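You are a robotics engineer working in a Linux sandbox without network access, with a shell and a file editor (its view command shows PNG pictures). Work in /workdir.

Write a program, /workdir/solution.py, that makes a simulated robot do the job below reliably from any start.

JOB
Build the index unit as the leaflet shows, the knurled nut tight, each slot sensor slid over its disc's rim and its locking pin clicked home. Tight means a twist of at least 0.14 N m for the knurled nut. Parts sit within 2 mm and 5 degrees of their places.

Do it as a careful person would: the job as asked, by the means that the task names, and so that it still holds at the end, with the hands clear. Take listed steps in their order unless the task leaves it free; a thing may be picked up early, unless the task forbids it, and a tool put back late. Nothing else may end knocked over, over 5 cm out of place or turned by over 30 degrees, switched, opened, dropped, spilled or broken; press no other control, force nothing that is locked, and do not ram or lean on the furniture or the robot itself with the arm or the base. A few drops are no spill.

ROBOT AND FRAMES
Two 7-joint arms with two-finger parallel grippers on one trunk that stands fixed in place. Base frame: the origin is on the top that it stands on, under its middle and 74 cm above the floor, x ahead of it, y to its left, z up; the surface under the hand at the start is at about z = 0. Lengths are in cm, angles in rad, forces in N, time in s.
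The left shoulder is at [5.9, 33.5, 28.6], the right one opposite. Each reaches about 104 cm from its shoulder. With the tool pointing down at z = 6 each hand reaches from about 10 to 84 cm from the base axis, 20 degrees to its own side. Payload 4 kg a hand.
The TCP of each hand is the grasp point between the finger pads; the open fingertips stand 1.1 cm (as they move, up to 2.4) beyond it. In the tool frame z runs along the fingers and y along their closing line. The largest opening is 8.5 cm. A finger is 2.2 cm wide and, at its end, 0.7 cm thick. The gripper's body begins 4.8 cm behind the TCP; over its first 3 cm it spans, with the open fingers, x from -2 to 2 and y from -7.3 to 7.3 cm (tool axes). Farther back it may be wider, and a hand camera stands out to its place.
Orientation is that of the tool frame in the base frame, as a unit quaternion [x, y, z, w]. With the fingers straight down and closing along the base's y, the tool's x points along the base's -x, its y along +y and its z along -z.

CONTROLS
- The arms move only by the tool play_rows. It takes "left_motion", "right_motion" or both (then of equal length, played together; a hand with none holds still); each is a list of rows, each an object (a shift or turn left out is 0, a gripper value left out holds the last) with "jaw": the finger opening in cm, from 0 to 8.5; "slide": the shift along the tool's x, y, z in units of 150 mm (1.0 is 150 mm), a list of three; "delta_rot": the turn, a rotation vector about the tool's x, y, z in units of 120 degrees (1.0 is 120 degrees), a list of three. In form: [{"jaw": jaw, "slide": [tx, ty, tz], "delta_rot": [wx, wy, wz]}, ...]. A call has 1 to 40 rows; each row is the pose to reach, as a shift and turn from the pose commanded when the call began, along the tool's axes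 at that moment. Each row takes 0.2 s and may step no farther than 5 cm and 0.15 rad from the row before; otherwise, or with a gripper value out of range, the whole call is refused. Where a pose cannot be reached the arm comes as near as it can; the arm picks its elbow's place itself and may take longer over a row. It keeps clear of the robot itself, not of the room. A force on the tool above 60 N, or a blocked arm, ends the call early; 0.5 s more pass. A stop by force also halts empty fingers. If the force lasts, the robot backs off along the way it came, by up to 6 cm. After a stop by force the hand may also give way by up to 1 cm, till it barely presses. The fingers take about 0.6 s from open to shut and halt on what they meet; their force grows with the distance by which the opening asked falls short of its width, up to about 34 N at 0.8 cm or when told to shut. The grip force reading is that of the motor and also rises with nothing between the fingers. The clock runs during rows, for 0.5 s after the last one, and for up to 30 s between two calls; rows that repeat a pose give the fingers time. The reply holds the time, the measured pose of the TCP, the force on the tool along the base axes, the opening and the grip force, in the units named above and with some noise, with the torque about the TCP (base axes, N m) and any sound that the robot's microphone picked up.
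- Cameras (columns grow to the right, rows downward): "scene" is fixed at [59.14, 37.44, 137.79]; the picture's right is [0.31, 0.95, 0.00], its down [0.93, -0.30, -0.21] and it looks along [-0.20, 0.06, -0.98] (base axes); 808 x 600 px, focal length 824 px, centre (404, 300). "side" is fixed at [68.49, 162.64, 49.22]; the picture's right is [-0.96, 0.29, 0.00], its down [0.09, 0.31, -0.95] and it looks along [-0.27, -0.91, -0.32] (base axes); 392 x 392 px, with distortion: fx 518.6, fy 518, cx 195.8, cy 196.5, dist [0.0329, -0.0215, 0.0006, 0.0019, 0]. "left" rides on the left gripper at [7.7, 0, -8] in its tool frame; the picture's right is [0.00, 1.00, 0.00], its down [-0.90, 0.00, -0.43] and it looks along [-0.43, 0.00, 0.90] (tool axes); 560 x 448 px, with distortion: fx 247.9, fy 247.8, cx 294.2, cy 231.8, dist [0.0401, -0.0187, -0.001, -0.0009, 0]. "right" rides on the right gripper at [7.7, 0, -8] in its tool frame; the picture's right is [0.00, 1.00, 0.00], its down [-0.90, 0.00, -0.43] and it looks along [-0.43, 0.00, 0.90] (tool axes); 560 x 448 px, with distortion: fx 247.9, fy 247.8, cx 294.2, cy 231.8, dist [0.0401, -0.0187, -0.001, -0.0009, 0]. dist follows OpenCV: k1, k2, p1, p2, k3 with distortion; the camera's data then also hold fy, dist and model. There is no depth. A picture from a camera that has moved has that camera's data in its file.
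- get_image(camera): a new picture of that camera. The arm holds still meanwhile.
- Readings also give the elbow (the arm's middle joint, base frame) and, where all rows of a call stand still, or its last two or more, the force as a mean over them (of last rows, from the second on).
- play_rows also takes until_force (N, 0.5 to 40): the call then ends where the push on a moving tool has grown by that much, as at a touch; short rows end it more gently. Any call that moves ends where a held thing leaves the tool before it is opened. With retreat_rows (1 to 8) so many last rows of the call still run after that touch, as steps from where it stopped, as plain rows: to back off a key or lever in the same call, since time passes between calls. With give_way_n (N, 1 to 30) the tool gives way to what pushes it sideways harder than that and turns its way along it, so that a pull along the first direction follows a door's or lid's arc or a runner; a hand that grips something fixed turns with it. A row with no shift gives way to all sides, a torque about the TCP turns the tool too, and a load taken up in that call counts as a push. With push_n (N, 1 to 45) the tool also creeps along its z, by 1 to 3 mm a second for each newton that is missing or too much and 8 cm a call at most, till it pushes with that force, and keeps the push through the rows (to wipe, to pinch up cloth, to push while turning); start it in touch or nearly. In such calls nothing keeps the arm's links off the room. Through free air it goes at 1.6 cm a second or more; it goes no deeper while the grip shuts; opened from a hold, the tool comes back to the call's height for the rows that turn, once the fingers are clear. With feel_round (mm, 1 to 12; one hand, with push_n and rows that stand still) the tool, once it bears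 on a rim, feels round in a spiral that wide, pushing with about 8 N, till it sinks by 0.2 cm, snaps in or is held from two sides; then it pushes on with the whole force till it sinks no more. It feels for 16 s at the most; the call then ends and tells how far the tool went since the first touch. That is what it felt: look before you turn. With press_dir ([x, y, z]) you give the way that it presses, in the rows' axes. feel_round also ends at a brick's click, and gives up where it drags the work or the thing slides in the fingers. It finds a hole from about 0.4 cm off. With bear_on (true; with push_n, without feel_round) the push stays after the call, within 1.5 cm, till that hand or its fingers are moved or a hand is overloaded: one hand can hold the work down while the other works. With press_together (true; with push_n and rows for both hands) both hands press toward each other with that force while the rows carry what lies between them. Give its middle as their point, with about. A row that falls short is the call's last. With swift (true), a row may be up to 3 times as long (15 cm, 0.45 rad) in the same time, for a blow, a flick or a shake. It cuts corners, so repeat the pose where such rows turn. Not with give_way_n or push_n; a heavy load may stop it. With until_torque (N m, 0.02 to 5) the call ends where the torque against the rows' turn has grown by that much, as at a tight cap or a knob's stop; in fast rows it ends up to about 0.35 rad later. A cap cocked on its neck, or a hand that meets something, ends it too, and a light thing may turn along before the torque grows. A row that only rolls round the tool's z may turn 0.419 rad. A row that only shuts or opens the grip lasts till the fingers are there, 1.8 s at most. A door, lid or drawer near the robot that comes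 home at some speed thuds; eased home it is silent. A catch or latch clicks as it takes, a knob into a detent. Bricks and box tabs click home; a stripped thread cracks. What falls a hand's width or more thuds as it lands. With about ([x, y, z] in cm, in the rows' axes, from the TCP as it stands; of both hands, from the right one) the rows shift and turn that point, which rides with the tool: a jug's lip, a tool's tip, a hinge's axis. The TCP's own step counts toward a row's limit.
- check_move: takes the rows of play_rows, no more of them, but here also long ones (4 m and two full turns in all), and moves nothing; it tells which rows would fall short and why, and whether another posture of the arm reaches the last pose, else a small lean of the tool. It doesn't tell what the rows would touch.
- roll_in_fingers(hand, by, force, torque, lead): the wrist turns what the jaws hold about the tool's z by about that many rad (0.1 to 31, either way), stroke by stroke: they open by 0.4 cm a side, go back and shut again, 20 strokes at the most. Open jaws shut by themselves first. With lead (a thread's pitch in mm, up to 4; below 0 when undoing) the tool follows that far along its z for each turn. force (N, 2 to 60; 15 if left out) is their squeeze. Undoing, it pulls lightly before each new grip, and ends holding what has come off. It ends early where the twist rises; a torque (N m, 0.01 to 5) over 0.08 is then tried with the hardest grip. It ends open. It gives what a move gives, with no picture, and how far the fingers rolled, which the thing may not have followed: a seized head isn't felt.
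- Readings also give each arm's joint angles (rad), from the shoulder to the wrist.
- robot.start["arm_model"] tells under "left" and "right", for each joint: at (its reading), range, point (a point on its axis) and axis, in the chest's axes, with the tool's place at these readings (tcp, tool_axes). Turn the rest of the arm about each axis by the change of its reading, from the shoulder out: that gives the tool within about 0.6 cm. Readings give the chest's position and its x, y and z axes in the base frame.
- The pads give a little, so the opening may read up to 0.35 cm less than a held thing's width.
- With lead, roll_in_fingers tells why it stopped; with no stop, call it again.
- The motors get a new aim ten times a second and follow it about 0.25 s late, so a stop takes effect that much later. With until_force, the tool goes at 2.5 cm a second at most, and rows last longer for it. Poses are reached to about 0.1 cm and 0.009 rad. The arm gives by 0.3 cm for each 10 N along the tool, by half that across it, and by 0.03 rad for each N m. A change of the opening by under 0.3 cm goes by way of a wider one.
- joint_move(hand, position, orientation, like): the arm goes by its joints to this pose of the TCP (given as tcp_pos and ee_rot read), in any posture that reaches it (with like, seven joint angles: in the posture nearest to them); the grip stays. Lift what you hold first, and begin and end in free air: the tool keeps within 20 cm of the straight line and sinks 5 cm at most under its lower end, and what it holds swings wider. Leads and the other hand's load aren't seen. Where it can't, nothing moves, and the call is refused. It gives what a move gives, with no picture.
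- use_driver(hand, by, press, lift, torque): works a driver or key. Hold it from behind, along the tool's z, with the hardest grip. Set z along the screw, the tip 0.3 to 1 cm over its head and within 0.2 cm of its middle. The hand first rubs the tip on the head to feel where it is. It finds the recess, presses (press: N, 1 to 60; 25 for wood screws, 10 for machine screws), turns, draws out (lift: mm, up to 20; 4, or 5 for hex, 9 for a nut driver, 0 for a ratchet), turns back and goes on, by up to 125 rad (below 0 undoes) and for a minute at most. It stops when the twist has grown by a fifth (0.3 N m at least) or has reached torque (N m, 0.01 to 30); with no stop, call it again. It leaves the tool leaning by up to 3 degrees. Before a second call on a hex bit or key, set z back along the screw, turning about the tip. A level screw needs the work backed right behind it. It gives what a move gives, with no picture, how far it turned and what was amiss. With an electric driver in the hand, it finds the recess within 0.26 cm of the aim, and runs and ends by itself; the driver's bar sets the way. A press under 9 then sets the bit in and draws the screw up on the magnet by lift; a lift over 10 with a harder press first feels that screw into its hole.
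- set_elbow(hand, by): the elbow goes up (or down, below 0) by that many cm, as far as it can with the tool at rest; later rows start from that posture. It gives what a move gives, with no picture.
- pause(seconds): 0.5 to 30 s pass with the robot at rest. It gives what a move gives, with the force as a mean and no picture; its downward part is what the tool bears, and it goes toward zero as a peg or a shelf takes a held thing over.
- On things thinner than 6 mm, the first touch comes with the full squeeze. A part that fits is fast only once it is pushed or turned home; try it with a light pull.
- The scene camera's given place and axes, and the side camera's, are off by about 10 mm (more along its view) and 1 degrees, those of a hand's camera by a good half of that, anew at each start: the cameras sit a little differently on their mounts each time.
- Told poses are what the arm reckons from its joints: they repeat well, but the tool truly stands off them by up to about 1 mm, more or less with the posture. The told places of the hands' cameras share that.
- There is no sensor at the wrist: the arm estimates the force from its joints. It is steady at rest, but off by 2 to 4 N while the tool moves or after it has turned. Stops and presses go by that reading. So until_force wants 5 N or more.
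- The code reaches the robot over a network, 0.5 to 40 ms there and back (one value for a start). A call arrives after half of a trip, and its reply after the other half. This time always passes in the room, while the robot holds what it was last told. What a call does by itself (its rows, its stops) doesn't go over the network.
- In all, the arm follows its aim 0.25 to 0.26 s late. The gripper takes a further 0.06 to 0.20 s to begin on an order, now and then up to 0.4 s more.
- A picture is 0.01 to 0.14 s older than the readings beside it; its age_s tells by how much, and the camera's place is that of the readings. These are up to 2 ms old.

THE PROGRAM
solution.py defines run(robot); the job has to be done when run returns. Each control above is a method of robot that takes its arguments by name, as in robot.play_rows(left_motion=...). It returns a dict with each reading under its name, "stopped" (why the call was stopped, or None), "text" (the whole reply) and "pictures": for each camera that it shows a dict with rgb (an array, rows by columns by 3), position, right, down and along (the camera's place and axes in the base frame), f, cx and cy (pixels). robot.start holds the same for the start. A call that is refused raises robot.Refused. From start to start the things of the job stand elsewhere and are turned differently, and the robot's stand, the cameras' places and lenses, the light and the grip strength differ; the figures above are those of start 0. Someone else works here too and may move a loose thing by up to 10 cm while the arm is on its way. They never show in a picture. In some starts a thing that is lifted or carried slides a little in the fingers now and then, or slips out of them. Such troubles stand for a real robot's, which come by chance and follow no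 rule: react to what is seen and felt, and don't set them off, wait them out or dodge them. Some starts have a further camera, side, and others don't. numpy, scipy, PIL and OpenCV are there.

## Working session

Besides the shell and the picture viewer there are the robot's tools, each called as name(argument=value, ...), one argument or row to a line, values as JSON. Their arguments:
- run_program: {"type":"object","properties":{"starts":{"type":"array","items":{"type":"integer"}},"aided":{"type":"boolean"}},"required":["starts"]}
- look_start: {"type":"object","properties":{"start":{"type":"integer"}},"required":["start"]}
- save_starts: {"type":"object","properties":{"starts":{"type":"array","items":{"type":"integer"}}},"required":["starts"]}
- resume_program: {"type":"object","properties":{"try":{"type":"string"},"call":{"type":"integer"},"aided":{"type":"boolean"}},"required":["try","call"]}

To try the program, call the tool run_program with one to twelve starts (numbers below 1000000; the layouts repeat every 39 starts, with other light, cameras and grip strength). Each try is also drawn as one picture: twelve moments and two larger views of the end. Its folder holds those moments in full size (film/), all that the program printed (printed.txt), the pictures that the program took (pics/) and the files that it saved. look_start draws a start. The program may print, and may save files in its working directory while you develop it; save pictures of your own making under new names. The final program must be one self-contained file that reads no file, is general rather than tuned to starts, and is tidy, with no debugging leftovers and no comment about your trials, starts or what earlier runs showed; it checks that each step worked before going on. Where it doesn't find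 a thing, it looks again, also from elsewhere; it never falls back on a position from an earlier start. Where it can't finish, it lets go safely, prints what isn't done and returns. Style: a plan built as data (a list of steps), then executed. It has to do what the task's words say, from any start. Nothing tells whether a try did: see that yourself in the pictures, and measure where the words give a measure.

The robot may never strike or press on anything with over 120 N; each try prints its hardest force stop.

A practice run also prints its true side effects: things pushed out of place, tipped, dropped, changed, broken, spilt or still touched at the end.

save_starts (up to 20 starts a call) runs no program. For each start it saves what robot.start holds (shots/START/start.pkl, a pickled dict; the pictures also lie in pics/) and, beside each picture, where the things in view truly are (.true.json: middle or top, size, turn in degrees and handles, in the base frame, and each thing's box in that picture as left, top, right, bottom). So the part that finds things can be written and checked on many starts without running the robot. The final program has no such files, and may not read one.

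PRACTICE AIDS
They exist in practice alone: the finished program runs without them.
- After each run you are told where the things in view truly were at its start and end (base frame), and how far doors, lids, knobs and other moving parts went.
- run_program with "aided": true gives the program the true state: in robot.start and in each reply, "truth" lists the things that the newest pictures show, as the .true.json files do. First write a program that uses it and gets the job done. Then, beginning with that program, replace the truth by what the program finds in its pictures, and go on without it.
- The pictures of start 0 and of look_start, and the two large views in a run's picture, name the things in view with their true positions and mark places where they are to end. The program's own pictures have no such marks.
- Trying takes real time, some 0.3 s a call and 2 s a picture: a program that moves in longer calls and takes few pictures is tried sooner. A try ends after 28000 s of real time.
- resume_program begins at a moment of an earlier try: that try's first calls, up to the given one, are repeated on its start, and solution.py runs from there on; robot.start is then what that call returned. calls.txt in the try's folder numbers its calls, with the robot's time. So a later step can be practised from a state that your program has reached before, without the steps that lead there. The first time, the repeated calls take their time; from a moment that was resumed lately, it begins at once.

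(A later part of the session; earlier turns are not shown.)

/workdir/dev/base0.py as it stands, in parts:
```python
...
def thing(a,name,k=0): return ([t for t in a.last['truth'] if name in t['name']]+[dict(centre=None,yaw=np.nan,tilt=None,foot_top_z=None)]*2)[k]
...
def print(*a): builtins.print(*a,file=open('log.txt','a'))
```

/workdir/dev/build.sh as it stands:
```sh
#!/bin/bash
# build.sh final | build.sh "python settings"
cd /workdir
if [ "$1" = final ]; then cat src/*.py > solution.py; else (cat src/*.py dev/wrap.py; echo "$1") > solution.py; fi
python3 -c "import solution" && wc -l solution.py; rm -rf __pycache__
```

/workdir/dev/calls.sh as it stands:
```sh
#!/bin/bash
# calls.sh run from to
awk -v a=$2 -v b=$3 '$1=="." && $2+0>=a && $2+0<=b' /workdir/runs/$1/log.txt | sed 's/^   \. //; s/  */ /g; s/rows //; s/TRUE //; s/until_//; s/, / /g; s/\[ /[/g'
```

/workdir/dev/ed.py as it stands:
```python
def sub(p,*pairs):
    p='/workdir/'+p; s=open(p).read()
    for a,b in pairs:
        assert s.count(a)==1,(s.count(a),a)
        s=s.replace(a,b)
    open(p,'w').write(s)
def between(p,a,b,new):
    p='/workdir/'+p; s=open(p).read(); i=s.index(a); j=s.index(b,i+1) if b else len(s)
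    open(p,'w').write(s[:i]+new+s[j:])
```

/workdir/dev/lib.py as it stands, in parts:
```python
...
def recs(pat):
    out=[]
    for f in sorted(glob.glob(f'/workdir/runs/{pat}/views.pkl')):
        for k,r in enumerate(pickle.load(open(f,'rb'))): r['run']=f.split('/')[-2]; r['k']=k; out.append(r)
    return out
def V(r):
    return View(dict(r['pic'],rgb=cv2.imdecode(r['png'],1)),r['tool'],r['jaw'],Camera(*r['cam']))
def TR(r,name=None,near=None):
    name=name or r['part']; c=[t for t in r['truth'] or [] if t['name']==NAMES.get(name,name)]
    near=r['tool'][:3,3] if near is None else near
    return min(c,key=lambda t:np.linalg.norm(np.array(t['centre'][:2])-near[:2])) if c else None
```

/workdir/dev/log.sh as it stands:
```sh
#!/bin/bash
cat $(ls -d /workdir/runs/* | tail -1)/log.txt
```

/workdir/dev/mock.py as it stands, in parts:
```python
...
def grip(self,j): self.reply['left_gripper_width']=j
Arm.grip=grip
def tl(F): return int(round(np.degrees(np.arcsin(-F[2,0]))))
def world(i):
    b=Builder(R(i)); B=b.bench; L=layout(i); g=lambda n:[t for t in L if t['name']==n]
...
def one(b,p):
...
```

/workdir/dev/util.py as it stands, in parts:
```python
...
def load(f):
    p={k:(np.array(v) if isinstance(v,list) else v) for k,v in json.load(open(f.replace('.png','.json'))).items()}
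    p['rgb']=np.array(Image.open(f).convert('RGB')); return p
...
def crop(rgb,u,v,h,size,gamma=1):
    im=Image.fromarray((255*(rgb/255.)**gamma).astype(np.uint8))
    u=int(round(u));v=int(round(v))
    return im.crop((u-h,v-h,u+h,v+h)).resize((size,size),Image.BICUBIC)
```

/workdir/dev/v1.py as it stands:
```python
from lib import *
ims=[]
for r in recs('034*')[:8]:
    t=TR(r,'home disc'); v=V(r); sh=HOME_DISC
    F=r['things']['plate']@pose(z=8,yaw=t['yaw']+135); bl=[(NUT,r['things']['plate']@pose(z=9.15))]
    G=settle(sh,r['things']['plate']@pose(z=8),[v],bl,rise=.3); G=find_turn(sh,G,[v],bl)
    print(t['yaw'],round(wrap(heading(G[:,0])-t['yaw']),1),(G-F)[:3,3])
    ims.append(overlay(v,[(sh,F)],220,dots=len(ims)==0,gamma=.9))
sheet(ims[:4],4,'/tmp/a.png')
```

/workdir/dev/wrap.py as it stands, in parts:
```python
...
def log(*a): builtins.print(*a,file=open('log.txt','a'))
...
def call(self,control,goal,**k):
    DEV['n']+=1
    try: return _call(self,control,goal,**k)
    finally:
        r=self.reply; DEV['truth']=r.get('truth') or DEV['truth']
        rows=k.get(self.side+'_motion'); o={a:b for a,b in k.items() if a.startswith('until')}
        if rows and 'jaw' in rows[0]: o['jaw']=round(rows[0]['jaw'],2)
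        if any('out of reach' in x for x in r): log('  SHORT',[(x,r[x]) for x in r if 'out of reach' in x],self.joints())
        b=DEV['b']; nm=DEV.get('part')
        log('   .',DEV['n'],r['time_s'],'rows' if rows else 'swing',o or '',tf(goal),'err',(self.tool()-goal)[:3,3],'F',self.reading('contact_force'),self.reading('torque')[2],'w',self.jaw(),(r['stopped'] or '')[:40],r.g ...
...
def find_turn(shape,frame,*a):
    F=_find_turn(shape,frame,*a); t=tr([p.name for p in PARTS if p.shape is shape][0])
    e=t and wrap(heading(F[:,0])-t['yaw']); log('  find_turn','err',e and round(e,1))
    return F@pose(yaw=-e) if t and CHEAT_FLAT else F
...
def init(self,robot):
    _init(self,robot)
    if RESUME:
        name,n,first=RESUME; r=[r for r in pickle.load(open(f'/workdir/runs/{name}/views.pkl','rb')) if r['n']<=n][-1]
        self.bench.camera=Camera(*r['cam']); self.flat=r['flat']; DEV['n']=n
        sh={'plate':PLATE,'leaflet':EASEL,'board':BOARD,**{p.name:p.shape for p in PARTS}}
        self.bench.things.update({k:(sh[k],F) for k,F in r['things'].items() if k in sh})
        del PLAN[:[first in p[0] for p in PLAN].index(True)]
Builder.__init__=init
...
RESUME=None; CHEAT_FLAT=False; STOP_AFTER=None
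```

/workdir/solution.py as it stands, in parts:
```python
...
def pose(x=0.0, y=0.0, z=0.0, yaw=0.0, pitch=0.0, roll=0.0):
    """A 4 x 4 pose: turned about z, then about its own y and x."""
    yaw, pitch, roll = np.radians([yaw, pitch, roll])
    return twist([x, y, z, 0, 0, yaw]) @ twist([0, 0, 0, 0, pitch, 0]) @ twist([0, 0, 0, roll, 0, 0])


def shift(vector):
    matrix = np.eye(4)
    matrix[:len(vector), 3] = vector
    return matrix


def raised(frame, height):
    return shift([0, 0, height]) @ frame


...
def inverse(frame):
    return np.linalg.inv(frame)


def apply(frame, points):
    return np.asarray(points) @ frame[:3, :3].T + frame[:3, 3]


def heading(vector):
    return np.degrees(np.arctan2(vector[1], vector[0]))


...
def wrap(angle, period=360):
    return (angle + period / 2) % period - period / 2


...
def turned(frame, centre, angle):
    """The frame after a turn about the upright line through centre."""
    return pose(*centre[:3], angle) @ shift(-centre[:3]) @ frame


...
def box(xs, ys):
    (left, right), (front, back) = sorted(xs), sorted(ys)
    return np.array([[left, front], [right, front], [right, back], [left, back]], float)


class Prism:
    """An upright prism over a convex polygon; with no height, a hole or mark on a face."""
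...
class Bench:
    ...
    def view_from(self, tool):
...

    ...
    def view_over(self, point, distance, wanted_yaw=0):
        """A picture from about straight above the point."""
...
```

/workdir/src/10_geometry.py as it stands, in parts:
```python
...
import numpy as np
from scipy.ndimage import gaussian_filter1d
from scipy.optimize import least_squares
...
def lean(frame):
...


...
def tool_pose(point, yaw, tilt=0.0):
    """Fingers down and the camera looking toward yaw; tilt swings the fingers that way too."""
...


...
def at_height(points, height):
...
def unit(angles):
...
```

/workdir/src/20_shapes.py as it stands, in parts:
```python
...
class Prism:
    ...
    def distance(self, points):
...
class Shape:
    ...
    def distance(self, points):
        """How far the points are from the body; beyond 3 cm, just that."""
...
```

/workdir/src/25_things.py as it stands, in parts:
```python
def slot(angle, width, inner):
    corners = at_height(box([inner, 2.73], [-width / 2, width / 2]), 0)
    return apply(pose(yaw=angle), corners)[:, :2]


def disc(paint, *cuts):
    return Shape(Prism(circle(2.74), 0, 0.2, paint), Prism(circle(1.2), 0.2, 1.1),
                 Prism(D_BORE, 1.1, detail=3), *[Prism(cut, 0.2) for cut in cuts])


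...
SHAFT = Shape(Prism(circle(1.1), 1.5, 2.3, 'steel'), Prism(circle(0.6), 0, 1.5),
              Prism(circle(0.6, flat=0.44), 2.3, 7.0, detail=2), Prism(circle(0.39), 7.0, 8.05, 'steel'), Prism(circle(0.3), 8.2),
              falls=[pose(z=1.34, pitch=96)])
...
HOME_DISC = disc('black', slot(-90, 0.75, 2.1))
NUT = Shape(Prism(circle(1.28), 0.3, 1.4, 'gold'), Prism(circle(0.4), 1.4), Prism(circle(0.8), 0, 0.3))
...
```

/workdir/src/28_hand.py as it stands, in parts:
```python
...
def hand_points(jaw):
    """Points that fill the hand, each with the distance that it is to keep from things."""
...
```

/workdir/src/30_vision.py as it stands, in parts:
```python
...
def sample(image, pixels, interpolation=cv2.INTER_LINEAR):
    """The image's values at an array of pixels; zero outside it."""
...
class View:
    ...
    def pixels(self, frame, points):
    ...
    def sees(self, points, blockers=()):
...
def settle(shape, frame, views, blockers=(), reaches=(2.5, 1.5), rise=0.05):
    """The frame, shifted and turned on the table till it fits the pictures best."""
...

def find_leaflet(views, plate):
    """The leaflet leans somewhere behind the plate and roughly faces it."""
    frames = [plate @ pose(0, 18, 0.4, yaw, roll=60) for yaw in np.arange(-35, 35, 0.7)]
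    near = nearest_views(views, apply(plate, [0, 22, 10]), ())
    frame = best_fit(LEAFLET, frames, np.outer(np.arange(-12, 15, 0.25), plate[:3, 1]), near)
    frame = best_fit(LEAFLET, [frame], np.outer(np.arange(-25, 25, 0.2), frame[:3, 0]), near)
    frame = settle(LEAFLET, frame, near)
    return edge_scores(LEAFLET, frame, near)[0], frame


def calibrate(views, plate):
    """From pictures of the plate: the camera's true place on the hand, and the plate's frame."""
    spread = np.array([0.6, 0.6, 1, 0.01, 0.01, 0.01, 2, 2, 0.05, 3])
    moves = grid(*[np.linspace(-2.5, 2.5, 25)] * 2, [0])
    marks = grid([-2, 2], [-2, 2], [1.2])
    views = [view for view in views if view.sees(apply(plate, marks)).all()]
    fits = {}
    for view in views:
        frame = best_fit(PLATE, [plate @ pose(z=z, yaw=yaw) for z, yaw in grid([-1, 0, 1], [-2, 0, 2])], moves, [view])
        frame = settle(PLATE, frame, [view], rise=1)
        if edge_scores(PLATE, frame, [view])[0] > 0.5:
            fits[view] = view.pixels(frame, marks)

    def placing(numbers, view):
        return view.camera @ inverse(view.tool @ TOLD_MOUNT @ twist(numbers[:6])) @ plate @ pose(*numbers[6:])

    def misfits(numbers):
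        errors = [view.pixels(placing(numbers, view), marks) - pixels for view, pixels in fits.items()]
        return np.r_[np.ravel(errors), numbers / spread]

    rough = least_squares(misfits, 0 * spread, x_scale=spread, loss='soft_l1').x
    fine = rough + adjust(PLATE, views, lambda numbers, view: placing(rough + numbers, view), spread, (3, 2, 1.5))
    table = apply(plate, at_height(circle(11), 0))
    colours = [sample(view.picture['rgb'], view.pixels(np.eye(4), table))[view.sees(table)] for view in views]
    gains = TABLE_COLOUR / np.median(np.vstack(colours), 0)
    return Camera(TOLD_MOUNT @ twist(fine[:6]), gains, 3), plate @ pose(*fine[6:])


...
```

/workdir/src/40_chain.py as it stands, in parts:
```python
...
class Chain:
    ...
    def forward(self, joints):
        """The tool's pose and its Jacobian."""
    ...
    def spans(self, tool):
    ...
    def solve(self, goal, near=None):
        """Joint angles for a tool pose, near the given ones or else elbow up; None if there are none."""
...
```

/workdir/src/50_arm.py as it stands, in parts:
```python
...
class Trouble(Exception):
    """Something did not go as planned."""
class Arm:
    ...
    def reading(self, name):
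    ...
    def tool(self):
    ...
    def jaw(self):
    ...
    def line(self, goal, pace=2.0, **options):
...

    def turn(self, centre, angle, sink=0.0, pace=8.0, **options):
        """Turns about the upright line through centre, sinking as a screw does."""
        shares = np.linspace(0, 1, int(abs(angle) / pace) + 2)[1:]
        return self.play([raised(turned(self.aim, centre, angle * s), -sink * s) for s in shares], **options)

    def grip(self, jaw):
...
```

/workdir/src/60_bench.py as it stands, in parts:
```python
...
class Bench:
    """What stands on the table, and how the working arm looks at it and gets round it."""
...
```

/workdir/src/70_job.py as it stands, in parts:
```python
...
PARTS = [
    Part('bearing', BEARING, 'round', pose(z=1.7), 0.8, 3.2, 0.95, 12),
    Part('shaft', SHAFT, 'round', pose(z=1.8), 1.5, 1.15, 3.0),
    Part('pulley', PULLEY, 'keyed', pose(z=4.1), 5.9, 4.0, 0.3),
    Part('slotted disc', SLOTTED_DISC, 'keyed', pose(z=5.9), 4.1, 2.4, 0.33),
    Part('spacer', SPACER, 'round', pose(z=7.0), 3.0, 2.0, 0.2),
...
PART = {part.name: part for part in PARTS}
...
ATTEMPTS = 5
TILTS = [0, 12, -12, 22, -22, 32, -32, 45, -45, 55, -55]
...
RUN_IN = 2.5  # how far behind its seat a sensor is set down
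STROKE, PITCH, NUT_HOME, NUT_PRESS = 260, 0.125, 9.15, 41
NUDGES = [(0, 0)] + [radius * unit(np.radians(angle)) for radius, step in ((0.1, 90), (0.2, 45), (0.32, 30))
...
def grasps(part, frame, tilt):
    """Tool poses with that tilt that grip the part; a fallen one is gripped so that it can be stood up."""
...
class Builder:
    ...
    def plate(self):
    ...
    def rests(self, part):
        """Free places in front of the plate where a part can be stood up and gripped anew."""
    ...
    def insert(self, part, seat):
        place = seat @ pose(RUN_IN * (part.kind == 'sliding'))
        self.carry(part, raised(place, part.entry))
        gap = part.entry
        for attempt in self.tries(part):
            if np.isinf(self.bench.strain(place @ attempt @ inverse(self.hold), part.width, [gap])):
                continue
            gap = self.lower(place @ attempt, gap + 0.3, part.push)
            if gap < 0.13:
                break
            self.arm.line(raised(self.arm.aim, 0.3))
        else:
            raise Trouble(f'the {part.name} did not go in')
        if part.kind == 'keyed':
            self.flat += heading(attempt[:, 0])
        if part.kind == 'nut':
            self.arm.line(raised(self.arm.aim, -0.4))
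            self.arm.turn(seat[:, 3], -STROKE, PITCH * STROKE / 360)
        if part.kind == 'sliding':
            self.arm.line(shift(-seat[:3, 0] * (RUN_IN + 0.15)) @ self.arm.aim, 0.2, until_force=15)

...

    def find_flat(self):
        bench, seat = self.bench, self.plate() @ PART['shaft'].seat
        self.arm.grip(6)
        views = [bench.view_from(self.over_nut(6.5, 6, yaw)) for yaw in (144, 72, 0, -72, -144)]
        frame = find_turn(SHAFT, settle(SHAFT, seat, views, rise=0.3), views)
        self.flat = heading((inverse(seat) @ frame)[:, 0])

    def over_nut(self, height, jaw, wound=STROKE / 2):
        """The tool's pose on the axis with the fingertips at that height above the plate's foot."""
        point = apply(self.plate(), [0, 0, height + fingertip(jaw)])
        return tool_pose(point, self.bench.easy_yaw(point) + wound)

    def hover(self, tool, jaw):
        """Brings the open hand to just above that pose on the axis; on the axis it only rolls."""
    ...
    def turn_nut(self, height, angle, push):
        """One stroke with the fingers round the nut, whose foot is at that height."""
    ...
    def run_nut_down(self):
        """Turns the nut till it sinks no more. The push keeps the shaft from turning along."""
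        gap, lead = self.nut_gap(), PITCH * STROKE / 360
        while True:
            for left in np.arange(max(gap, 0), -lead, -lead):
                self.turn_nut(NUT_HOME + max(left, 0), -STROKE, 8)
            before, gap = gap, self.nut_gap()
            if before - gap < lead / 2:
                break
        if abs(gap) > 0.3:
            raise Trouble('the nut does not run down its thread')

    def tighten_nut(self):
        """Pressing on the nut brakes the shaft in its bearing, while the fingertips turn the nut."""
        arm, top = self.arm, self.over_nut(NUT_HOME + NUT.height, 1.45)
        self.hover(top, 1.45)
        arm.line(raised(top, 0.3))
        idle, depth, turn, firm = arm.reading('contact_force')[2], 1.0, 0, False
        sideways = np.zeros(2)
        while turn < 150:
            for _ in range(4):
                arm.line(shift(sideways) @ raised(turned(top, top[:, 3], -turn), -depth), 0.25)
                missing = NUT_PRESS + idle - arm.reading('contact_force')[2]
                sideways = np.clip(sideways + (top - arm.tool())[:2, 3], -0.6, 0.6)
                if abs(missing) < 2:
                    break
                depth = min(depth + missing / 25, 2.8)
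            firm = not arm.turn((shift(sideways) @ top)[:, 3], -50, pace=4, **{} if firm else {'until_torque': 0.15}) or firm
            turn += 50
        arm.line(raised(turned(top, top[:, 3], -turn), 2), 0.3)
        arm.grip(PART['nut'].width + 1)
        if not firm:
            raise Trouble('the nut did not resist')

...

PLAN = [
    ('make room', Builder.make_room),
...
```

View /tmp/a.png

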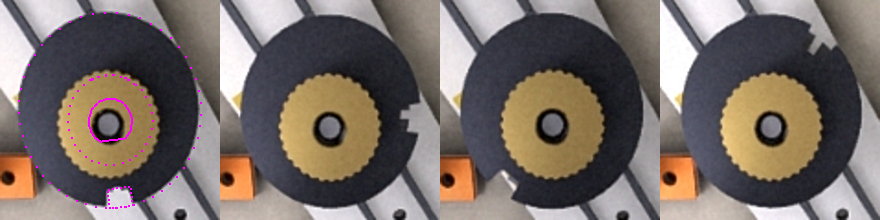

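```bash
cd /workdir && python3 - <<'E'
exec(open('dev/ed.py').read())
sub('src/25_things.py',("box([inner, 2.73]","box([inner, 2.6]"),("Prism(cut, 0.2)","Prism(cut, 0.2, detail=2 / len(cuts) ** 0.3)"))
sub('src/30_vision.py',("gains, 3), plate @ pose(*fine[6:])","gains, 3), pose(*plate[:2, 3], 0, heading(plate[:, 0]))"),("    table = apply(plate, at","    plate = plate @ pose(*fine[6:])\n    table = apply(plate, at"))
between('src/70_job.py','    def tighten_nut','PLAN = [','''    def notch_angle(self):
        """How far the home disc's notch is turned from the stripe."""
        seat, hiding = self.plate() @ PART['home disc'].seat, [self.bench.things['nut']]
        self.arm.grip(6)
        views = [self.bench.view_over(seat[:3, 3], 15)]
        frame = find_turn(HOME_DISC, settle(HOME_DISC, seat, views, hiding, rise=0.3), views, hiding)
        return heading((inverse(seat) @ frame)[:, 0])

    def tighten_nut(self):
        """Pressing on the nut brakes the shaft in its bearing, while the fingertips turn the nut.

        The brake holds more than the twist that is asked for, so the nut is tight once it drags the discs along."""
        arm, top = self.arm, self.over_nut(NUT_HOME + NUT.height, PRESS_JAW)
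        before = self.notch_angle()
        self.hover(top, PRESS_JAW)
        arm.line(raised(top, 0.3))
        idle, lead, presses = arm.reading('contact_force')[2], np.array([0, 0, -1.0]), []
        for angle in [0, 0, *range(0, 161, 20)]:
            arm.line(shift(lead) @ turned(top, top[:, 3], -angle), 0.25)
            presses.append(arm.reading('contact_force')[2] - idle)
            lead += np.r_[(top - arm.tool())[:2, 3] / 2, (presses[-1] - NUT_PRESS) / 25]
            lead = np.clip(lead, [-0.5, -0.5, -2.5], 0.5)
            if arm.jaw() > PRESS_JAW + 0.5:
                break
        arm.lift(2 - lead[2], 0.3)
        if np.median(presses) < NUT_PRESS - 3 or wrap(before - self.notch_angle()) < 45:
            self.turn_nut(NUT_HOME, -90, 8)
            raise Trouble('the nut did not drag the braked shaft along')

    def aim_notch(self):
        for _ in range(4):
            angle = self.notch_angle()
            if abs(angle) < 2:
                return
            self.turn_nut(NUT_HOME, -angle, 0)
        raise Trouble('the notch does not face the stripe')


''')
sub('src/70_job.py',("NUT_PRESS = 260, 0.125, 9.15, 41","NUT_PRESS, PRESS_JAW = 260, 0.125, 9.15, 42, 1.45"),("if gap < 0.13:","if gap < 0.18:"))
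sub('src/50_arm.py',('''    def turn(self''','''    def lift(self, height, pace=1.0):
        """Goes up; a stop as the fingers come clear of something is no reason to stay."""
        goal = raised(self.aim, height)
        if not self.line(goal, pace):
            self.line(goal, pace)

    def turn(self'''))
sub('dev/wrap.py',("if any('out of reach' in x for x in r):","if any('out of reach' in x for x in r) and 'by' not in k:"))
E
cd dev; python3 v1.py | cut -c1-14 | tr '\n' ';'; cd ..; dev/build.sh "ATTEMPTS=2;RESUME=('033_start25',314,'tighten')"; sed -i "s/^        del PLAN/        self.bench.things['nut']=NUT,self.plate()@pose(z=NUT_HOME) if n>300 else self.bench.frame('nut')\n        del PLAN/" solution.py; head -3 runs/034_start25/calls.txt
```

```text
-72.0 -0.4 [ 0;12.0 -92.1 [-0;-118.0 1.2 [-0;67.0 -147.9 [ ;-83.0 0.1 [-0.;-17.0 -62.8 [-;52.0 -124.1 [ ;-105.0 -0.3 [ ;1324 solution.py
1 0.9 s play_rows
2 2.5 s play_rows
3 5.1 s joint_move
```

resume_program(
  try="034_start25",
  call=314,
  aided=true,
)

```text
start 25: the program ran to its end; ended at 703 s after 62 calls; force stops 0; side effects: none; picture: runs/035_start25/film.png
truly, at the start (base frame, cm): ball bearing middle [48.2, 57.3, 0.8], turned 12.0 degrees; index shaft middle [30.8, 30.8, 4.1], turned 108.0 degrees; timing pulley middle [22.9, 46.3, 0.9], turned -156.0 degrees; slotted disc middle [56.3, 50.1, 0.6], turned -100.0 degrees; spacer ring middle [30.3, 48.7, 0.5], turned -89.0 degrees; home disc middle [34.9, 58.7, 0.6], turned -112.0 degrees; short slot sensor middle [30.9, 40.8, 2.8], turned -177.0 degrees; tall slot sensor middle [38.7, 45.9, 3.9], turned -79.0 degrees; knurled nut middle [42.9, 54.0, 0.7], turned -67.0 degrees; locking pin middle [39.7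, 28.7, 1.8], turned -80.0 degrees; locking pin middle [16.1, 25.2, 1.8], turned 36.0 degrees; index unit leaflet middle [57.1, 22.2, 13.3], turned -130.0 degrees; shaft board middle [32.2, 22.3, 1.1], turned -135.0 degrees
truly, at the end (base frame, cm): ball bearing middle [43.1, 40.3, 2.5], turned -20.0 degrees; index shaft middle [43.1, 40.3, 5.9], turned -53.0 degrees; timing pulley middle [43.1, 40.3, 5.0], turned -54.0 degrees; slotted disc middle [43.1, 40.3, 6.5], turned -54.0 degrees; home disc middle [43.1, 40.3, 8.6], turned -53.0 degrees; short slot sensor middle [30.9, 40.8, 2.8], turned -177.0 degrees; tall slot sensor middle [38.7, 45.9, 3.9], turned -79.0 degrees; knurled nut middle [43.1, 40.3, 9.9], turned -135.0 degrees; locking pin middle [39.7, 28.7, 1.8], turned -80.0 degrees; locking pin middle [16.1, 25.2, 1.8], turned 36.0 degrees; index unit leaflet middle [57.1, 22.2, 13.3], turned -130.0 degrees; shaft board middle [32.2, 22.3, 1.1], turned -135.0 degrees
Stopped, since the nut did not drag the braked shaft along. Not done: tighten the nut; turn the notch toward the stripe; slide the short sensor in; slide the tall sensor in; pin the short sensor; pin the tall sensor
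```

```bash
cd /workdir; dev/log.sh | grep -v '^   \.' | grep -v 'sightings\|pick hold' | cut -c1-200
```

```text
STEP tighten_nut call 314 real 0
  find_turn err -72.4
  find_turn err 21.1
  TROUBLE the nut did not drag the braked shaft along
STEP tighten_nut call 345 real 99
  find_turn err 0.8
  find_turn err -112.2
  TROUBLE the nut did not drag the braked shaft along
END 376 real 195
```

```bash
cd /workdir && python3 - <<'E'
exec(open('dev/ed.py').read())
between('src/70_job.py','    def notch_angle','    def tighten_nut','''    def notch_angle(self):
        return self.turn_of(PART['home disc'], 15.5)

''')
between('src/70_job.py','    def find_flat','    def over_nut','''    def turn_of(self, part, height):
        """How far a part on the axis is turned from its seat, seen from all round with the fingertips at that height."""
        seat, hiding = self.plate() @ part.seat, [thing for thing in self.bench.things.values() if thing[0] is NUT]
        self.arm.grip(6)
        views = [self.bench.view_from(self.over_nut(height, 6, wound)) for wound in range(-144, 145, 72)]
        frame = find_turn(part.shape, settle(part.shape, seat, views, hiding, rise=0.3), views, hiding)
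        return heading((inverse(seat) @ frame)[:, 0])

    def find_flat(self):
        self.flat = self.turn_of(PART['shaft'], 6.5)

''')
sub('src/70_job.py',('''            raise Trouble('the nut does not run down its thread')
''','''            raise Trouble('the nut does not run down its thread')
        self.bench.things['nut'] = NUT, self.plate() @ pose(z=NUT_HOME)
'''))
E
dev/calls.sh 035_start25 319 333 | sed 's/\[4[23]\.[0-9]* 40\.[0-9]* /[/';  dev/build.sh "ATTEMPTS=2;RESUME=('033_start25',314,'tighten')"; sed -i "s/^        del PLAN/        self.bench.things['nut']=NUT,self.plate()@pose(z=NUT_HOME) if n>300 else self.bench.frame('nut')\n        del PLAN/" solution.py
```

```text
319 615.0 {'jaw': 1.45} [15.52] y-39 t0 err [0.01 -0. 0.04] F [0.8 0.5 -0.4] 0.03 w 1.43 [43.1 40.3 9.9] y-24.0 t0 z9.2 rel 303.0 index 33.0
320 615.9 [13.32] y-39 t0 err [-0.01 -0. -0.05] F [-1.5 0.1 -0.3] 0.12 w 1.43 [43.1 40.3 9.9] y-24.0 t0 z9.2 rel 303.0 index 33.0
321 617.7 [12.02] y-39 t0 err [0.07 -0. 0.95] F [-5.2 -0.5 22.0] 0.18 w 1.43 [43.2 40.3 9.9] y-24.0 t0 z9.1 rel 303.0 index 33.0
322 619.0 [11.23] y-39 t0 err [0.14 0.04 1.72] F [-5.9 -1.6 38.4] 0.12 w 1.57 [43.2 40.3 9.9] y-24.0 t0 z9.1 rel 303.0 index 33.0
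323 619.7 [11.1 ] y-39 t0 err [0.2 0.03 1.86] F [-5.7 -0.6 40.7] 0.15 w 1.51 [43.2 40.3 9.9] y-24.0 t1 z9.1 rel 303.0 index 33.0
324 621.0 [11.06] y-59 t0 err [0.25 0.06 1.89] F [-5.4 0.2 38.9] 0.24 w 1.57 [43.2 40.3 9.8] y-43.0 t0 z9.1 rel 286.0 index 31.0
325 622.3 [10.95] y-79 t0 err [0.29 -0.01 2. ] F [-4.0 -3.2 43.3] 0.31 w 1.59 [43.1 40.4 9.8] y-56.0 t0 z9.1 rel 283.0 index 21.0
326 623.6 [11.01] y-99 t0 err [0.3 -0.01 1.93] F [-3.9 -3.3 41.1] 0.4 w 1.59 [43.1 40.4 9.8] y-76.0 t0 z9.1 rel 283.0 index 1.0
327 625.0 [10.99] y-119 t0 err [0.3 -0.06 1.95] F [-5.0 -2.1 44.0] 0.42 w 1.57 [43.2 40.4 9.8] y-96.0 t1 z9.1 rel 281.0 index -17.0
328 626.4 [11.08] y-139 t0 err [0.29 -0.01 1.86] F [-5.9 -1.5 42.5] 0.29 w 1.57 [43.2 40.5 9.8] y-116.0 t1 z9.1 rel 278.0 index -34.0
329 627.7 [11.11] y-159 t0 err [0.29 -0.03 1.83] F [-3.1 -0.4 42.1] 0.38 w 1.57 [43.3 40.4 9.8] y-136.0 t1 z9.1 rel 278.0 index -54.0
330 629.0 [11.13] y-179 t0 err [0.33 -0.01 1.82] F [-4.9 0.0 42.5] 0.45 w 1.57 [43.3 40.4 9.8] y-155.0 t1 z9.1 rel 278.0 index -73.0
331 630.3 [11.16] y-199 t0 err [0.29 0. 1.79] F [-4.1 2.3 42.5] 0.38 w 1.57 [43.3 40.3 9.8] y-175.0 t1 z9.1 rel 278.0 index -93.0
332 632.3 [14.99] y-199 t0 err [0.02 -0.06 -2.01] F [1.4 1.3 2.2] 0.38 w 1.43 stopped in row 8 (left hand): the held t [43.1 40.3 9.9] y-175.0 t0 z9.2 rel 278.0 index -93.0
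333 634.2 [14.99] y-199 t0 err [-0. 0.02 0.08] F [1.8 2.8 2.5] 0.27 w 1.43 [43.1 40.3 9.9] y-175.0 t0 z9.2 rel 278.0 index -93.0
1324 solution.py
```

resume_program(
  try="034_start25",
  call=314,
  aided=true,
)

```text
start 25: the program ran to its end; ended at 902 s after 149 calls; force stops 0; side effects: none; picture: runs/036_start25/film.png
truly, at the start (base frame, cm): ball bearing middle [48.2, 57.3, 0.8], turned 12.0 degrees; index shaft middle [30.8, 30.8, 4.1], turned 108.0 degrees; timing pulley middle [22.9, 46.3, 0.9], turned -156.0 degrees; slotted disc middle [56.3, 50.1, 0.6], turned -100.0 degrees; spacer ring middle [30.3, 48.7, 0.5], turned -89.0 degrees; home disc middle [34.9, 58.7, 0.6], turned -112.0 degrees; short slot sensor middle [30.9, 40.8, 2.8], turned -177.0 degrees; tall slot sensor middle [38.7, 45.9, 3.9], turned -79.0 degrees; knurled nut middle [42.9, 54.0, 0.7], turned -67.0 degrees; locking pin middle [39.7, 28.7, 1.8], turned -80.0 degrees; locking pin middle [16.1, 25.2, 1.8], turned 36.0 degrees; index unit leaflet middle [57.1, 22.2, 13.3], turned -130.0 degrees; shaft board middle [32.2, 22.3, 1.1], turned -135.0 degrees
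truly, at the end (base frame, cm): ball bearing middle [43.1, 40.3, 2.5], turned -16.0 degrees; timing pulley middle [43.2, 40.4, 5.0], turned -136.0 degrees; slotted disc middle [43.2, 40.4, 6.5], turned -136.0 degrees; home disc middle [43.2, 40.4, 8.6], turned -135.0 degrees; short slot sensor middle [39.8, 37.0, 4.0], turned -134.0 degrees; tall slot sensor middle [46.5, 43.7, 5.1], turned 45.0 degrees; knurled nut middle [43.2, 40.3, 9.9], turned 143.0 degrees; locking pin middle [47.4, 44.6, 2.2], turned -50.0 degrees; locking pin middle [38.8, 36.0, 2.2], turned -51.0 degrees; index unit leaflet middle [57.1, 22.2, 13.3], turned -130.0 degrees; shaft board middle [32.2, 22.3, 1.1], turned -135.0 degrees
The index unit is built.
```

```bash
cd /workdir; dev/log.sh | grep -v '^   \.' | grep -v 'sightings\|pick hold' | cut -c1-200
```

```text
STEP tighten_nut call 314 real 0
  find_turn err 20.4
  find_turn err 0.4
STEP aim_notch call 354 real 102
  find_turn err 0.6
  find_turn err -0.4
STEP fit short sensor call 387 real 168
  locate [31.77 40.79 -0.02] y-176.3 l0.0 TRUE [30.9, 40.8, 2.8] y-177.0 t0 z0.0 (9s)
  choose [31.22 40.76  5.78] y-176 t0 -> [40.05 37.26  7.06] y-135 t0 (0s)
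  held_pose [ 0.01 -0.   -0.07] 0.2 was [38.6  35.85  3.02] y-135.2 l0.3 TRUE [38.0, 35.2, 6.0] y-135.0 t0 z3.1 (0s)
  lower gap -0.09 (5s)
  offset [0.08 0.08 0.  ] like 0.47 TRUE [39.8, 37.0, 4.0] y-135.0 t0 z1.2 (0s)
STEP fit tall sensor call 406 real 202
  locate [38.46 46.81 -0.02] y-78.5 l0.0 TRUE [38.7, 45.9, 3.9] y-79.0 t0 z0.0 (4s)
  choose [38.57 46.27  7.19] y-258 t0 -> [46.1  43.32  8.46] y-135 t0 (0s)
  held_pose [-0.03 -0.   -0.05] -0.4 was [47.49 44.75  3.02] y44.7 l0.1 TRUE [48.2, 45.5, 6.9] y45.0 t0 z3.0 (0s)
  lower gap -0.01 (5s)
  offset [0.01 0.01 0.  ] like 0.69 TRUE [46.5, 43.7, 5.1] y45.0 t0 z1.2 (0s)
STEP fit first pin call 424 real 241
  locate [16.   25.16  0.  ] y-0.1 l0.0 TRUE [16.1, 25.2, 1.8] y36.0 t0 z0.0 (10s)
  choose [16.6  24.81  4.73] y-210 t32 -> [38.42 35.37  5.19] y60 t32 (1s)
  held_pose [-0.03 -0.   -0.06] 0.1 was [38.75 35.94  3.75] y-90.0 l0.2 TRUE [38.8, 35.9, 5.6] y-54.0 t0 z3.8 (0s)
  lower gap -0.34 (7s)
  offset [ 0.    0.   -0.08] like 0.62 TRUE [38.8, 36.0, 2.2] y-51.0 t0 z0.4 (0s)
STEP fit second pin call 443 real 285
  locate [39.7  28.74  0.  ] y-0.4 l0.0 TRUE [39.7, 28.7, 1.8] y-80.0 t0 z0.0 (5s)
  choose [39.97 28.81  4.69] y-165 t12 -> [47.58 44.8   5.15] y-135 t12 (2s)
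  held_pose [-0.01  0.    0.04] -0.3 was [47.33 44.6   3.77] y29.9 l0.3 TRUE [47.3, 44.6, 5.5] y-49.0 t0 z3.6 (0s)
  lower gap -0.37 (6s)
  offset [ 0.    0.   -0.16] like 0.75 TRUE [47.4, 44.6, 2.2] y-50.0 t0 z0.4 (0s)
END 463 real 313
```

```bash
cd /workdir && dev/calls.sh 036_start25 399 405; dev/calls.sh 036_start25 438 442;  dev/calls.sh 036_start25 458 461; python3 -c "
from PIL import Image
im=Image.open('runs/036_start25/film.png'); print(im.size); w,h=im.size
im.crop((0,int(h*.56),w,h)).resize((1100,int(1100*h*.44/w))).save('/tmp/a.png')"
```

```text
400 785.8 [38.32 35.52 7.59] y-135 t0 err [-0.03 0.01 -0.02] F [0.9 -0.2 0.4] -0.08 w 2.0 [38.0 35.2 4.7] y-135.0 t0 z1.9 
401 788.2 {'force': 9} [38.32 35.52 6.34] y-135 t0 err [-0.02 -0.03 0.56] F [-0.8 -0.5 1.3] 0.0 w 2.0 stopped in row 9 (left hand): the force [38.0 35.2 4.1] y-135.0 t0 z1.2 
402 791.5 {'force': 15} [40.17 37.37 6.9 ] y-135 t0 err [-0.09 -0.05 0.01] F [-2.1 -1.5 -0.7] 0.01 w 2.0 [39.8 37.0 4.1] y-135.0 t0 z1.2 
403 792.2 [40.08 37.32 6.91] y-135 t1 err [0.01 0. -0. ] F [-1.3 -0.4 -0.4] 0.03 w 2.0 [39.8 37.0 4.1] y-135.0 t1 z1.2 
404 793.6 {'jaw': 3.0} [40.08 37.32 6.91] y-135 t1 err [0.04 0.02 -0. ] F [0.2 0.6 -0.6] 0.1 w 3.0 [39.8 37.0 4.0] y-135.0 t0 z1.2 
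405 795.2 [40.08 37.32 11.66] y-135 t1 err [0.05 0.04 0.04] F [0.9 0.3 -1.2] -0.06 w 3.05 [39.8 37.0 4.0] y-135.0 t0 z1.2 
438 865.4 [38.42 35.42 7.26] y60 t32 err [0.01 -0.02 -0.02] F [-1.1 -2.3 -0.4] -0.25 w 1.49 [38.8 35.9 4.3] y-54.0 t0 z2.5 
439 870.2 {'force': 20} [38.42 35.42 4.26] y60 t32 err [0.03 0.13 0.56] F [1.4 2.2 -1.2] 0.02 w 1.49 stopped in row 20 (left hand): the force snap [38.8 36.0 2.2] y-51.0 t1 z0.4 
440 870.9 [38.45 35.55 4.82] y60 t32 err [-0.01 -0.02 -0. ] F [1.4 3.6 -1.6] 0.06 w 1.49 [38.8 36.0 2.2] y-51.0 t1 z0.4 
441 871.8 {'jaw': 2.5} [38.45 35.55 4.82] y60 t32 err [-0.1 -0.13 0.02] F [1.0 0.4 -1.6] 0.21 w 2.51 [38.8 36.0 2.2] y-51.0 t0 z0.4 
442 873.1 [38.45 35.55 8.8 ] y60 t32 err [-0.02 -0.12 0.05] F [2.5 0.5 -0.7] 0.21 w 2.51 [38.8 36.0 2.2] y-51.0 t0 z0.4 
458 898.3 {'force': 20} [47.56 44.75 4.29] y-135 t12 err [0.09 0.07 0.78] F [-3.3 -2.1 13.0] 0.05 w 1.49 snap [47.4 44.6 2.2] y-50.0 t0 z0.4 
459 899.2 {'force': 20} [47.56 44.75 3.99] y-135 t12 err [0.1 0.11 0.83] F [-3.4 0.2 17.9] 0.06 w 1.49 [47.4 44.6 2.2] y-50.0 t0 z0.4 
460 899.9 [47.66 44.86 4.82] y-135 t11 err [0.01 0.01 0. ] F [-0.9 0.4 1.3] 0.02 w 1.49 [47.4 44.6 2.2] y-50.0 t0 z0.4 
461 901.0 {'jaw': 2.5} [47.66 44.86 4.82] y-135 t11 err [0.01 -0. 0. ] F [-0.6 0.6 0.2] -0.02 w 2.51 [47.4 44.6 2.2] y-50.0 t0 z0.4 
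(1280, 1000)
```

View /tmp/a.png

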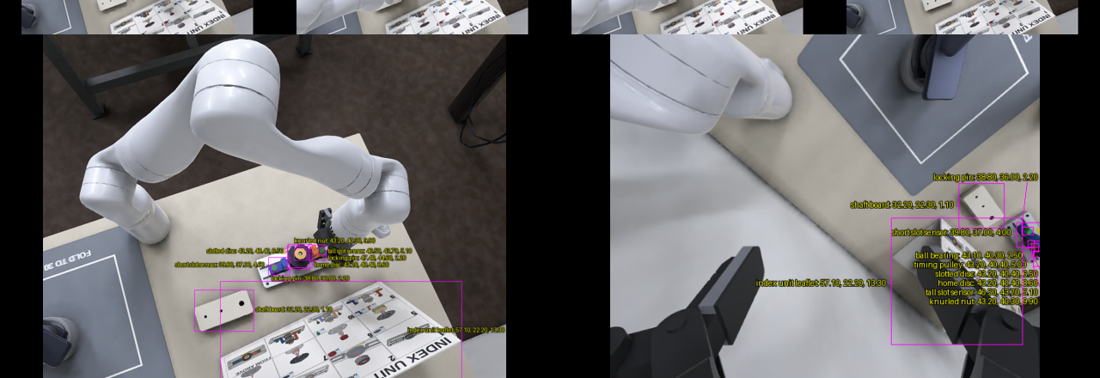

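```bash
cd /workdir
cd dev && cat > t10.py <<'E'
from lib import *
from scipy.ndimage import median_filter,uniform_filter1d
def find_notch(frame,views,blockers):
    ring=apply(frame,at_height(2.45*unit(np.radians(np.arange(-90,270))),0.2)); total=0
    for view in views:
        shade=np.log(sample(view.picture['rgb'],view.pixels(np.eye(4),ring)).mean(1)+10)
        total+=view.sees(ring,blockers)*np.minimum(np.abs(shade-median_filter(shade,61,mode='wrap')),.6)
    s=gaussian_filter1d(total,6,mode='wrap'); k=s.argmax()
    return k,s[k],np.roll(s,-k)[25:-25].max()
R=[r for r in recs(sys.argv[1]) if 'notch_angle' in r['who']]
for i in range(0,len(R),5):
    g=R[i:i+5]; r=g[0]; vs=[V(x) for x in g]; t=TR(r,'home disc'); P=r['things']['plate']; bl=[(NUT,P@pose(z=9.15))]
    F=settle(HOME_DISC,P@pose(z=8),vs,bl,rise=.3); k,a,b=find_notch(F,vs,bl)
    print(r['run'],t['yaw'],round(wrap(heading(F[:,0])+k-t['yaw']),1),round(a,2),round(b,2),(F-P)[:3,3])
E
python3 t10.py '036*'
```

```text
036_start25 33.0 1.4 1.6 0.29 [0.005 0.007 7.884]
036_start25 -88.0 -0.6 1.14 0.35 [0.014 0.045 7.902]
036_start25 -88.0 -0.4 1.09 0.45 [0.051 0.056 7.878]
036_start25 -135.0 -0.4 1.58 0.49 [0.046 0.036 7.89 ]
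```

```bash
cd /workdir && python3 - <<'E'
exec(open('dev/ed.py').read())
sub('src/10_geometry.py',("import gaussian_filter1d","import gaussian_filter1d, median_filter"))
sub('src/30_vision.py',("def find_leaflet(",'''def find_notch(frame, views, blockers):
    """The home disc's frame, turned to where its rim changes shade; dark things may show through the notch."""
    ring, total = apply(frame, at_height(2.45 * unit(np.radians(np.arange(-90, 270))), 0.2)), 0
    for view in views:
        shade = np.log(sample(view.picture['rgb'], view.pixels(np.eye(4), ring)).mean(1) + 10)
        total += view.sees(ring, blockers) * np.minimum(np.abs(shade - median_filter(shade, 61, mode='wrap')), 0.6)
    return frame @ pose(yaw=gaussian_filter1d(total, 6, mode='wrap').argmax())


def find_leaflet('''))
between('src/70_job.py','    def turn_of','    def over_nut','''    def views_round(self, height):
        """Views of the axis from all sides, with the fingertips at that height."""
        self.arm.grip(6)
        return [self.bench.view_from(self.over_nut(height, 6, wound)) for wound in range(-144, 145, 72)]

    def find_flat(self):
        seat, views = self.plate() @ PART['shaft'].seat, self.views_round(6.5)
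        self.flat = heading((inverse(seat) @ find_turn(SHAFT, settle(SHAFT, seat, views, rise=0.3), views))[:, 0])

''')
between('src/70_job.py','    def notch_angle','    def tighten_nut','''    def notch_angle(self):
        seat, views, nut = self.plate() @ PART['home disc'].seat, self.views_round(15.5), [self.bench.things['nut']]
        return heading((inverse(seat) @ find_notch(settle(HOME_DISC, seat, views, nut, rise=0.3), views, nut))[:, 0])

''')
sub('dev/mock.py',("Arm.grip=grip\n","Arm.grip=grip\nArm.joints=lambda s:s.chain.solve(s.aim)\n"))
E
cd dev; cat > m2.py <<'E'
from mock import *
np.set_printoptions(precision=1)
_t=Bench.travel
def tf(F): return f"{F[:3,3]} y{heading(F[:,1])-90:.0f} t{tl(F)}"
def worst(B,tool,jaw):
    P,m=np.hsplit(np.vstack([hand_points(round(jaw,1)),B.load]),[3])
    g={k:(s.distance(apply(inverse(f)@tool,P))-m.T).min() for k,(s,f) in B.things.items()}; g['floor']=(apply(tool,P)[:,2]-m.T).min(); k=min(g,key=g.get); return f"{k}:{g[k]:.1f}"
def travel(B,goal):
    try: _t(B,goal)
    except Trouble:
        print(' NOWAY',tf(B.arm.aim),'->',tf(goal))
        for h in (0,12,18,27):
            e=[raised(x,max(0,h-x[2,3])) for x in (B.arm.aim,goal)]; q=[B.chain.solve(x) for x in e]
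            print('  ',h,[x is not None for x in q],[worst(B,B.chain.forward(j)[0],B.arm.jaw()) for j in np.linspace(*q,5)] if all(x is not None for x in q) else '')
        raise
Bench.travel=travel
for i in map(int,sys.argv[1:]):
    b,n=world(i); B=b.bench
    for p in PARTS:
        if p.name=='pulley': b.flat=(i*77)%360
        try: one(b,p)
        except Trouble as e:
            F=B.things.get(p.name,(0,np.eye(4)))[1]; print(i,p.name,e,F[:3,3],round(heading(F[:,0])),round(lean(F)),'r',round(np.hypot(*(F[:3,3]-B.chain.shoulder)[:2]),1),'az',round(heading(F[:3,3]-B.chain.shoulder)))
            if 'NOGRIP' in str(e): print('  ',[(t,worst(B,g,p.width+1.4),B.chain.solve(g) is not None) for t in TILTS for g in grasps(p,F,t) if B.chain.spans(g)][-10:],len(b.rests(p)))
            B.load=B.load[:0]; B.things[p.name]=p.shape,b.plate()@p.seat; b.arm.aim=tool_pose([40,45,30],180)
E
(python3 m2.py 7 17 30 >/tmp/a.txt & python3 m2.py 31 35 37 > /tmp/b.txt; wait); cat /tmp/a.txt /tmp/b.txt | tr -d "'"
```

```text
 NOWAY [-5.8 26.9 23.5] y-193 t0 -> [-0.  24.4 10.6] y-61 t-45
   0 [True, True] [left base:0.5, left base:1.5, left base:1.5, trunk:-3.6, left base:1.5]
   12 [True, True] [left base:0.5, left base:1.3, left base:1.5, trunk:-3.4, left base:1.5]
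   18 [True, True] [left base:0.5, left base:0.6, left base:1.5, trunk:-2.6, left base:1.5]
   27 [True, True] [left base:0.8, left base:0.3, left base:1.5, trunk:-2.3, left base:1.5]
7 short sensor there is no free way [-0.8 25.7  0. ] -61 0 r 9.9 az -133
 NOWAY [13.5 21.2 11.5] y-33 t-20 -> [ 9.6 22.3 12.5] y21 t55
   0 [True, True] [left base:0.7, tall sensor:0.9, trunk:-3.0, trunk:-1.5, left base:0.7]
   12 [True, True] [left base:0.7, tall sensor:1.0, trunk:-2.9, trunk:-1.6, left base:0.7]
   18 [True, True] [left base:0.7, left base:1.5, trunk:-2.3, trunk:-2.1, left base:0.7]
   27 [True, True] [left base:1.5, left base:1.5, trunk:-3.1, trunk:0.2, left base:0.7]
7 tall sensor there is no free way [11.1 22.8  0. ] -159 0 r 11.4 az -63
 NOWAY [ 6.6 11.6  4.6] y19 t-45 -> [24.1 21.   8.3] y-120 t-45
   0 [True, True] [floor:-0.3, floor:-1.7, floor:-1.4, floor:-0.2, short sensor:0.4]
   12 [True, True] [left base:1.5, trunk:1.4, left base:1.2, left base:1.5, short sensor:1.4]
   18 [True, True] [left base:1.5, left base:1.5, left base:0.6, left base:1.5, left base:1.5]
   27 [True, True] [left base:1.5, left base:1.5, left base:1.5, left base:1.5, left base:1.5]
7 first pin there is no free way [0. 0. 0.] 0 0 r 33.5 az -100
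 NOWAY [ 4.7 22.3 11. ] y-52 t-35 -> [ 2.2 24.4 13.2] y45 t32
   0 [True, True] [left base:0.7, trunk:0.6, trunk:-3.3, trunk:-0.3, left base:1.4]
   12 [True, True] [left base:0.7, trunk:0.7, trunk:-3.3, trunk:-0.3, left base:1.4]
   18 [True, True] [left base:0.7, trunk:0.6, trunk:-3.3, trunk:-0.3, left base:1.4]
   27 [True, True] [left base:1.5, trunk:0.1, trunk:-3.4, trunk:-0.3, left base:1.4]
17 shaft there is no free way [ 2.7 24.9  0. ] -15 0 r 8.7 az -112
 NOWAY [19.9 32.   2.7] y-94 t-45 -> [29.7 26.2 14.2] y4 t-45
   0 [True, True] [floor:-0.3, floor:-1.7, shaft:-1.0, shaft:-0.4, left base:1.5]
   12 [True, True] [left base:1.5, left base:1.5, left base:1.5, shaft:-0.1, left base:1.5]
   18 [True, True] [left base:1.5, left base:1.5, left base:1.5, left base:1.5, left base:1.5]
   27 [True, True] [left base:1.5, left base:1.5, left base:1.5, left base:1.5, left base:1.5]
17 pulley there is no free way [0. 0. 0.] 0 0 r 33.5 az -100
17 short sensor NOGRIP [3.4 9.2 0. ] 87 0 r 24.0 az -96
   [(12, trunk:-3.9, True), (-12, trunk:-3.9, True), (22, trunk:-4.1, True), (-22, trunk:-3.9, True), (32, trunk:-4.0, True), (-32, trunk:-4.0, True), (45, trunk:-4.6, True), (-45, trunk:-4.1, True), (55, trunk:-5.4, True), (-55, trunk:-4.3, True)] 24
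30 tall sensor NOGRIP [33.3  5.   0. ] -62 0 r 39.0 az -46
   [(22, leaflet:-0.6, True), (22, leaflet:-2.0, True), (-22, leaflet:-2.0, True), (-22, leaflet:-0.6, True), (32, leaflet:-2.0, True), (-32, leaflet:-2.0, True), (45, leaflet:-1.5, True), (-45, leaflet:-1.5, True), (55, leaflet:-1.2, True), (-55, leaflet:-1.2, True)] 24
 NOWAY [33.3 18.9  4.7] y-185 t-12 -> [45.6 42.9  8.4] y-135 t-12
   0 [True, True] [floor:-0.3, board:0.0, board:-1.0, board:1.0, short sensor:0.6]
   12 [True, True] [left base:1.5, left base:1.5, left base:1.5, left base:1.5, short sensor:1.4]
   18 [True, True] [left base:1.5, left base:1.5, left base:1.5, left base:1.5, left base:1.5]
   27 [True, True] [left base:1.5, left base:1.5, left base:1.5, left base:1.5, left base:1.5]
31 first pin there is no free way [0. 0. 0.] 0 0 r 33.5 az -100
31 second pin NOGRIP [62.1 45.3  0.7] 133 88 r 57.5 az 12
   [(-32, spacer:-1.2, True), (-32, leaflet:-2.0, True), (45, leaflet:-6.4, True), (45, pulley:-1.4, True), (-45, pulley:-1.4, True), (-45, leaflet:-6.2, True), (55, leaflet:-6.5, True), (55, floor:-2.7, True), (-55, pulley:-1.4, True), (-55, leaflet:-6.5, True)] 24
35 second pin NOGRIP [29.3  5.9  0.7] -47 88 r 35.7 az -49
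   [(22, leaflet:-0.8, True), (22, leaflet:-3.5, True), (-22, leaflet:-3.5, True), (-22, leaflet:-0.8, True), (32, leaflet:-3.6, True), (-32, leaflet:-3.6, True), (45, leaflet:-3.7, True), (-45, leaflet:-3.7, True), (55, leaflet:-3.7, True), (-55, leaflet:-3.7, True)] 24
 NOWAY [ 4.2 19.7  6.6] y-49 t-35 -> [ 1.7 21.5  8.7] y44 t32
   0 [True, True] [left base:1.5, trunk:0.1, trunk:-4.1, trunk:-2.6, left base:1.5]
   12 [True, True] [left base:1.5, trunk:0.1, trunk:-4.0, trunk:-2.6, left base:1.5]
   18 [True, True] [left base:1.5, trunk:0.1, trunk:-4.1, trunk:-2.5, left base:1.5]
   27 [True, True] [left base:1.5, trunk:-0.1, trunk:-4.2, trunk:-2.5, left base:1.5]
37 second pin there is no free way [ 2.2 22.   0. ] -61 0 r 11.6 az -109
```

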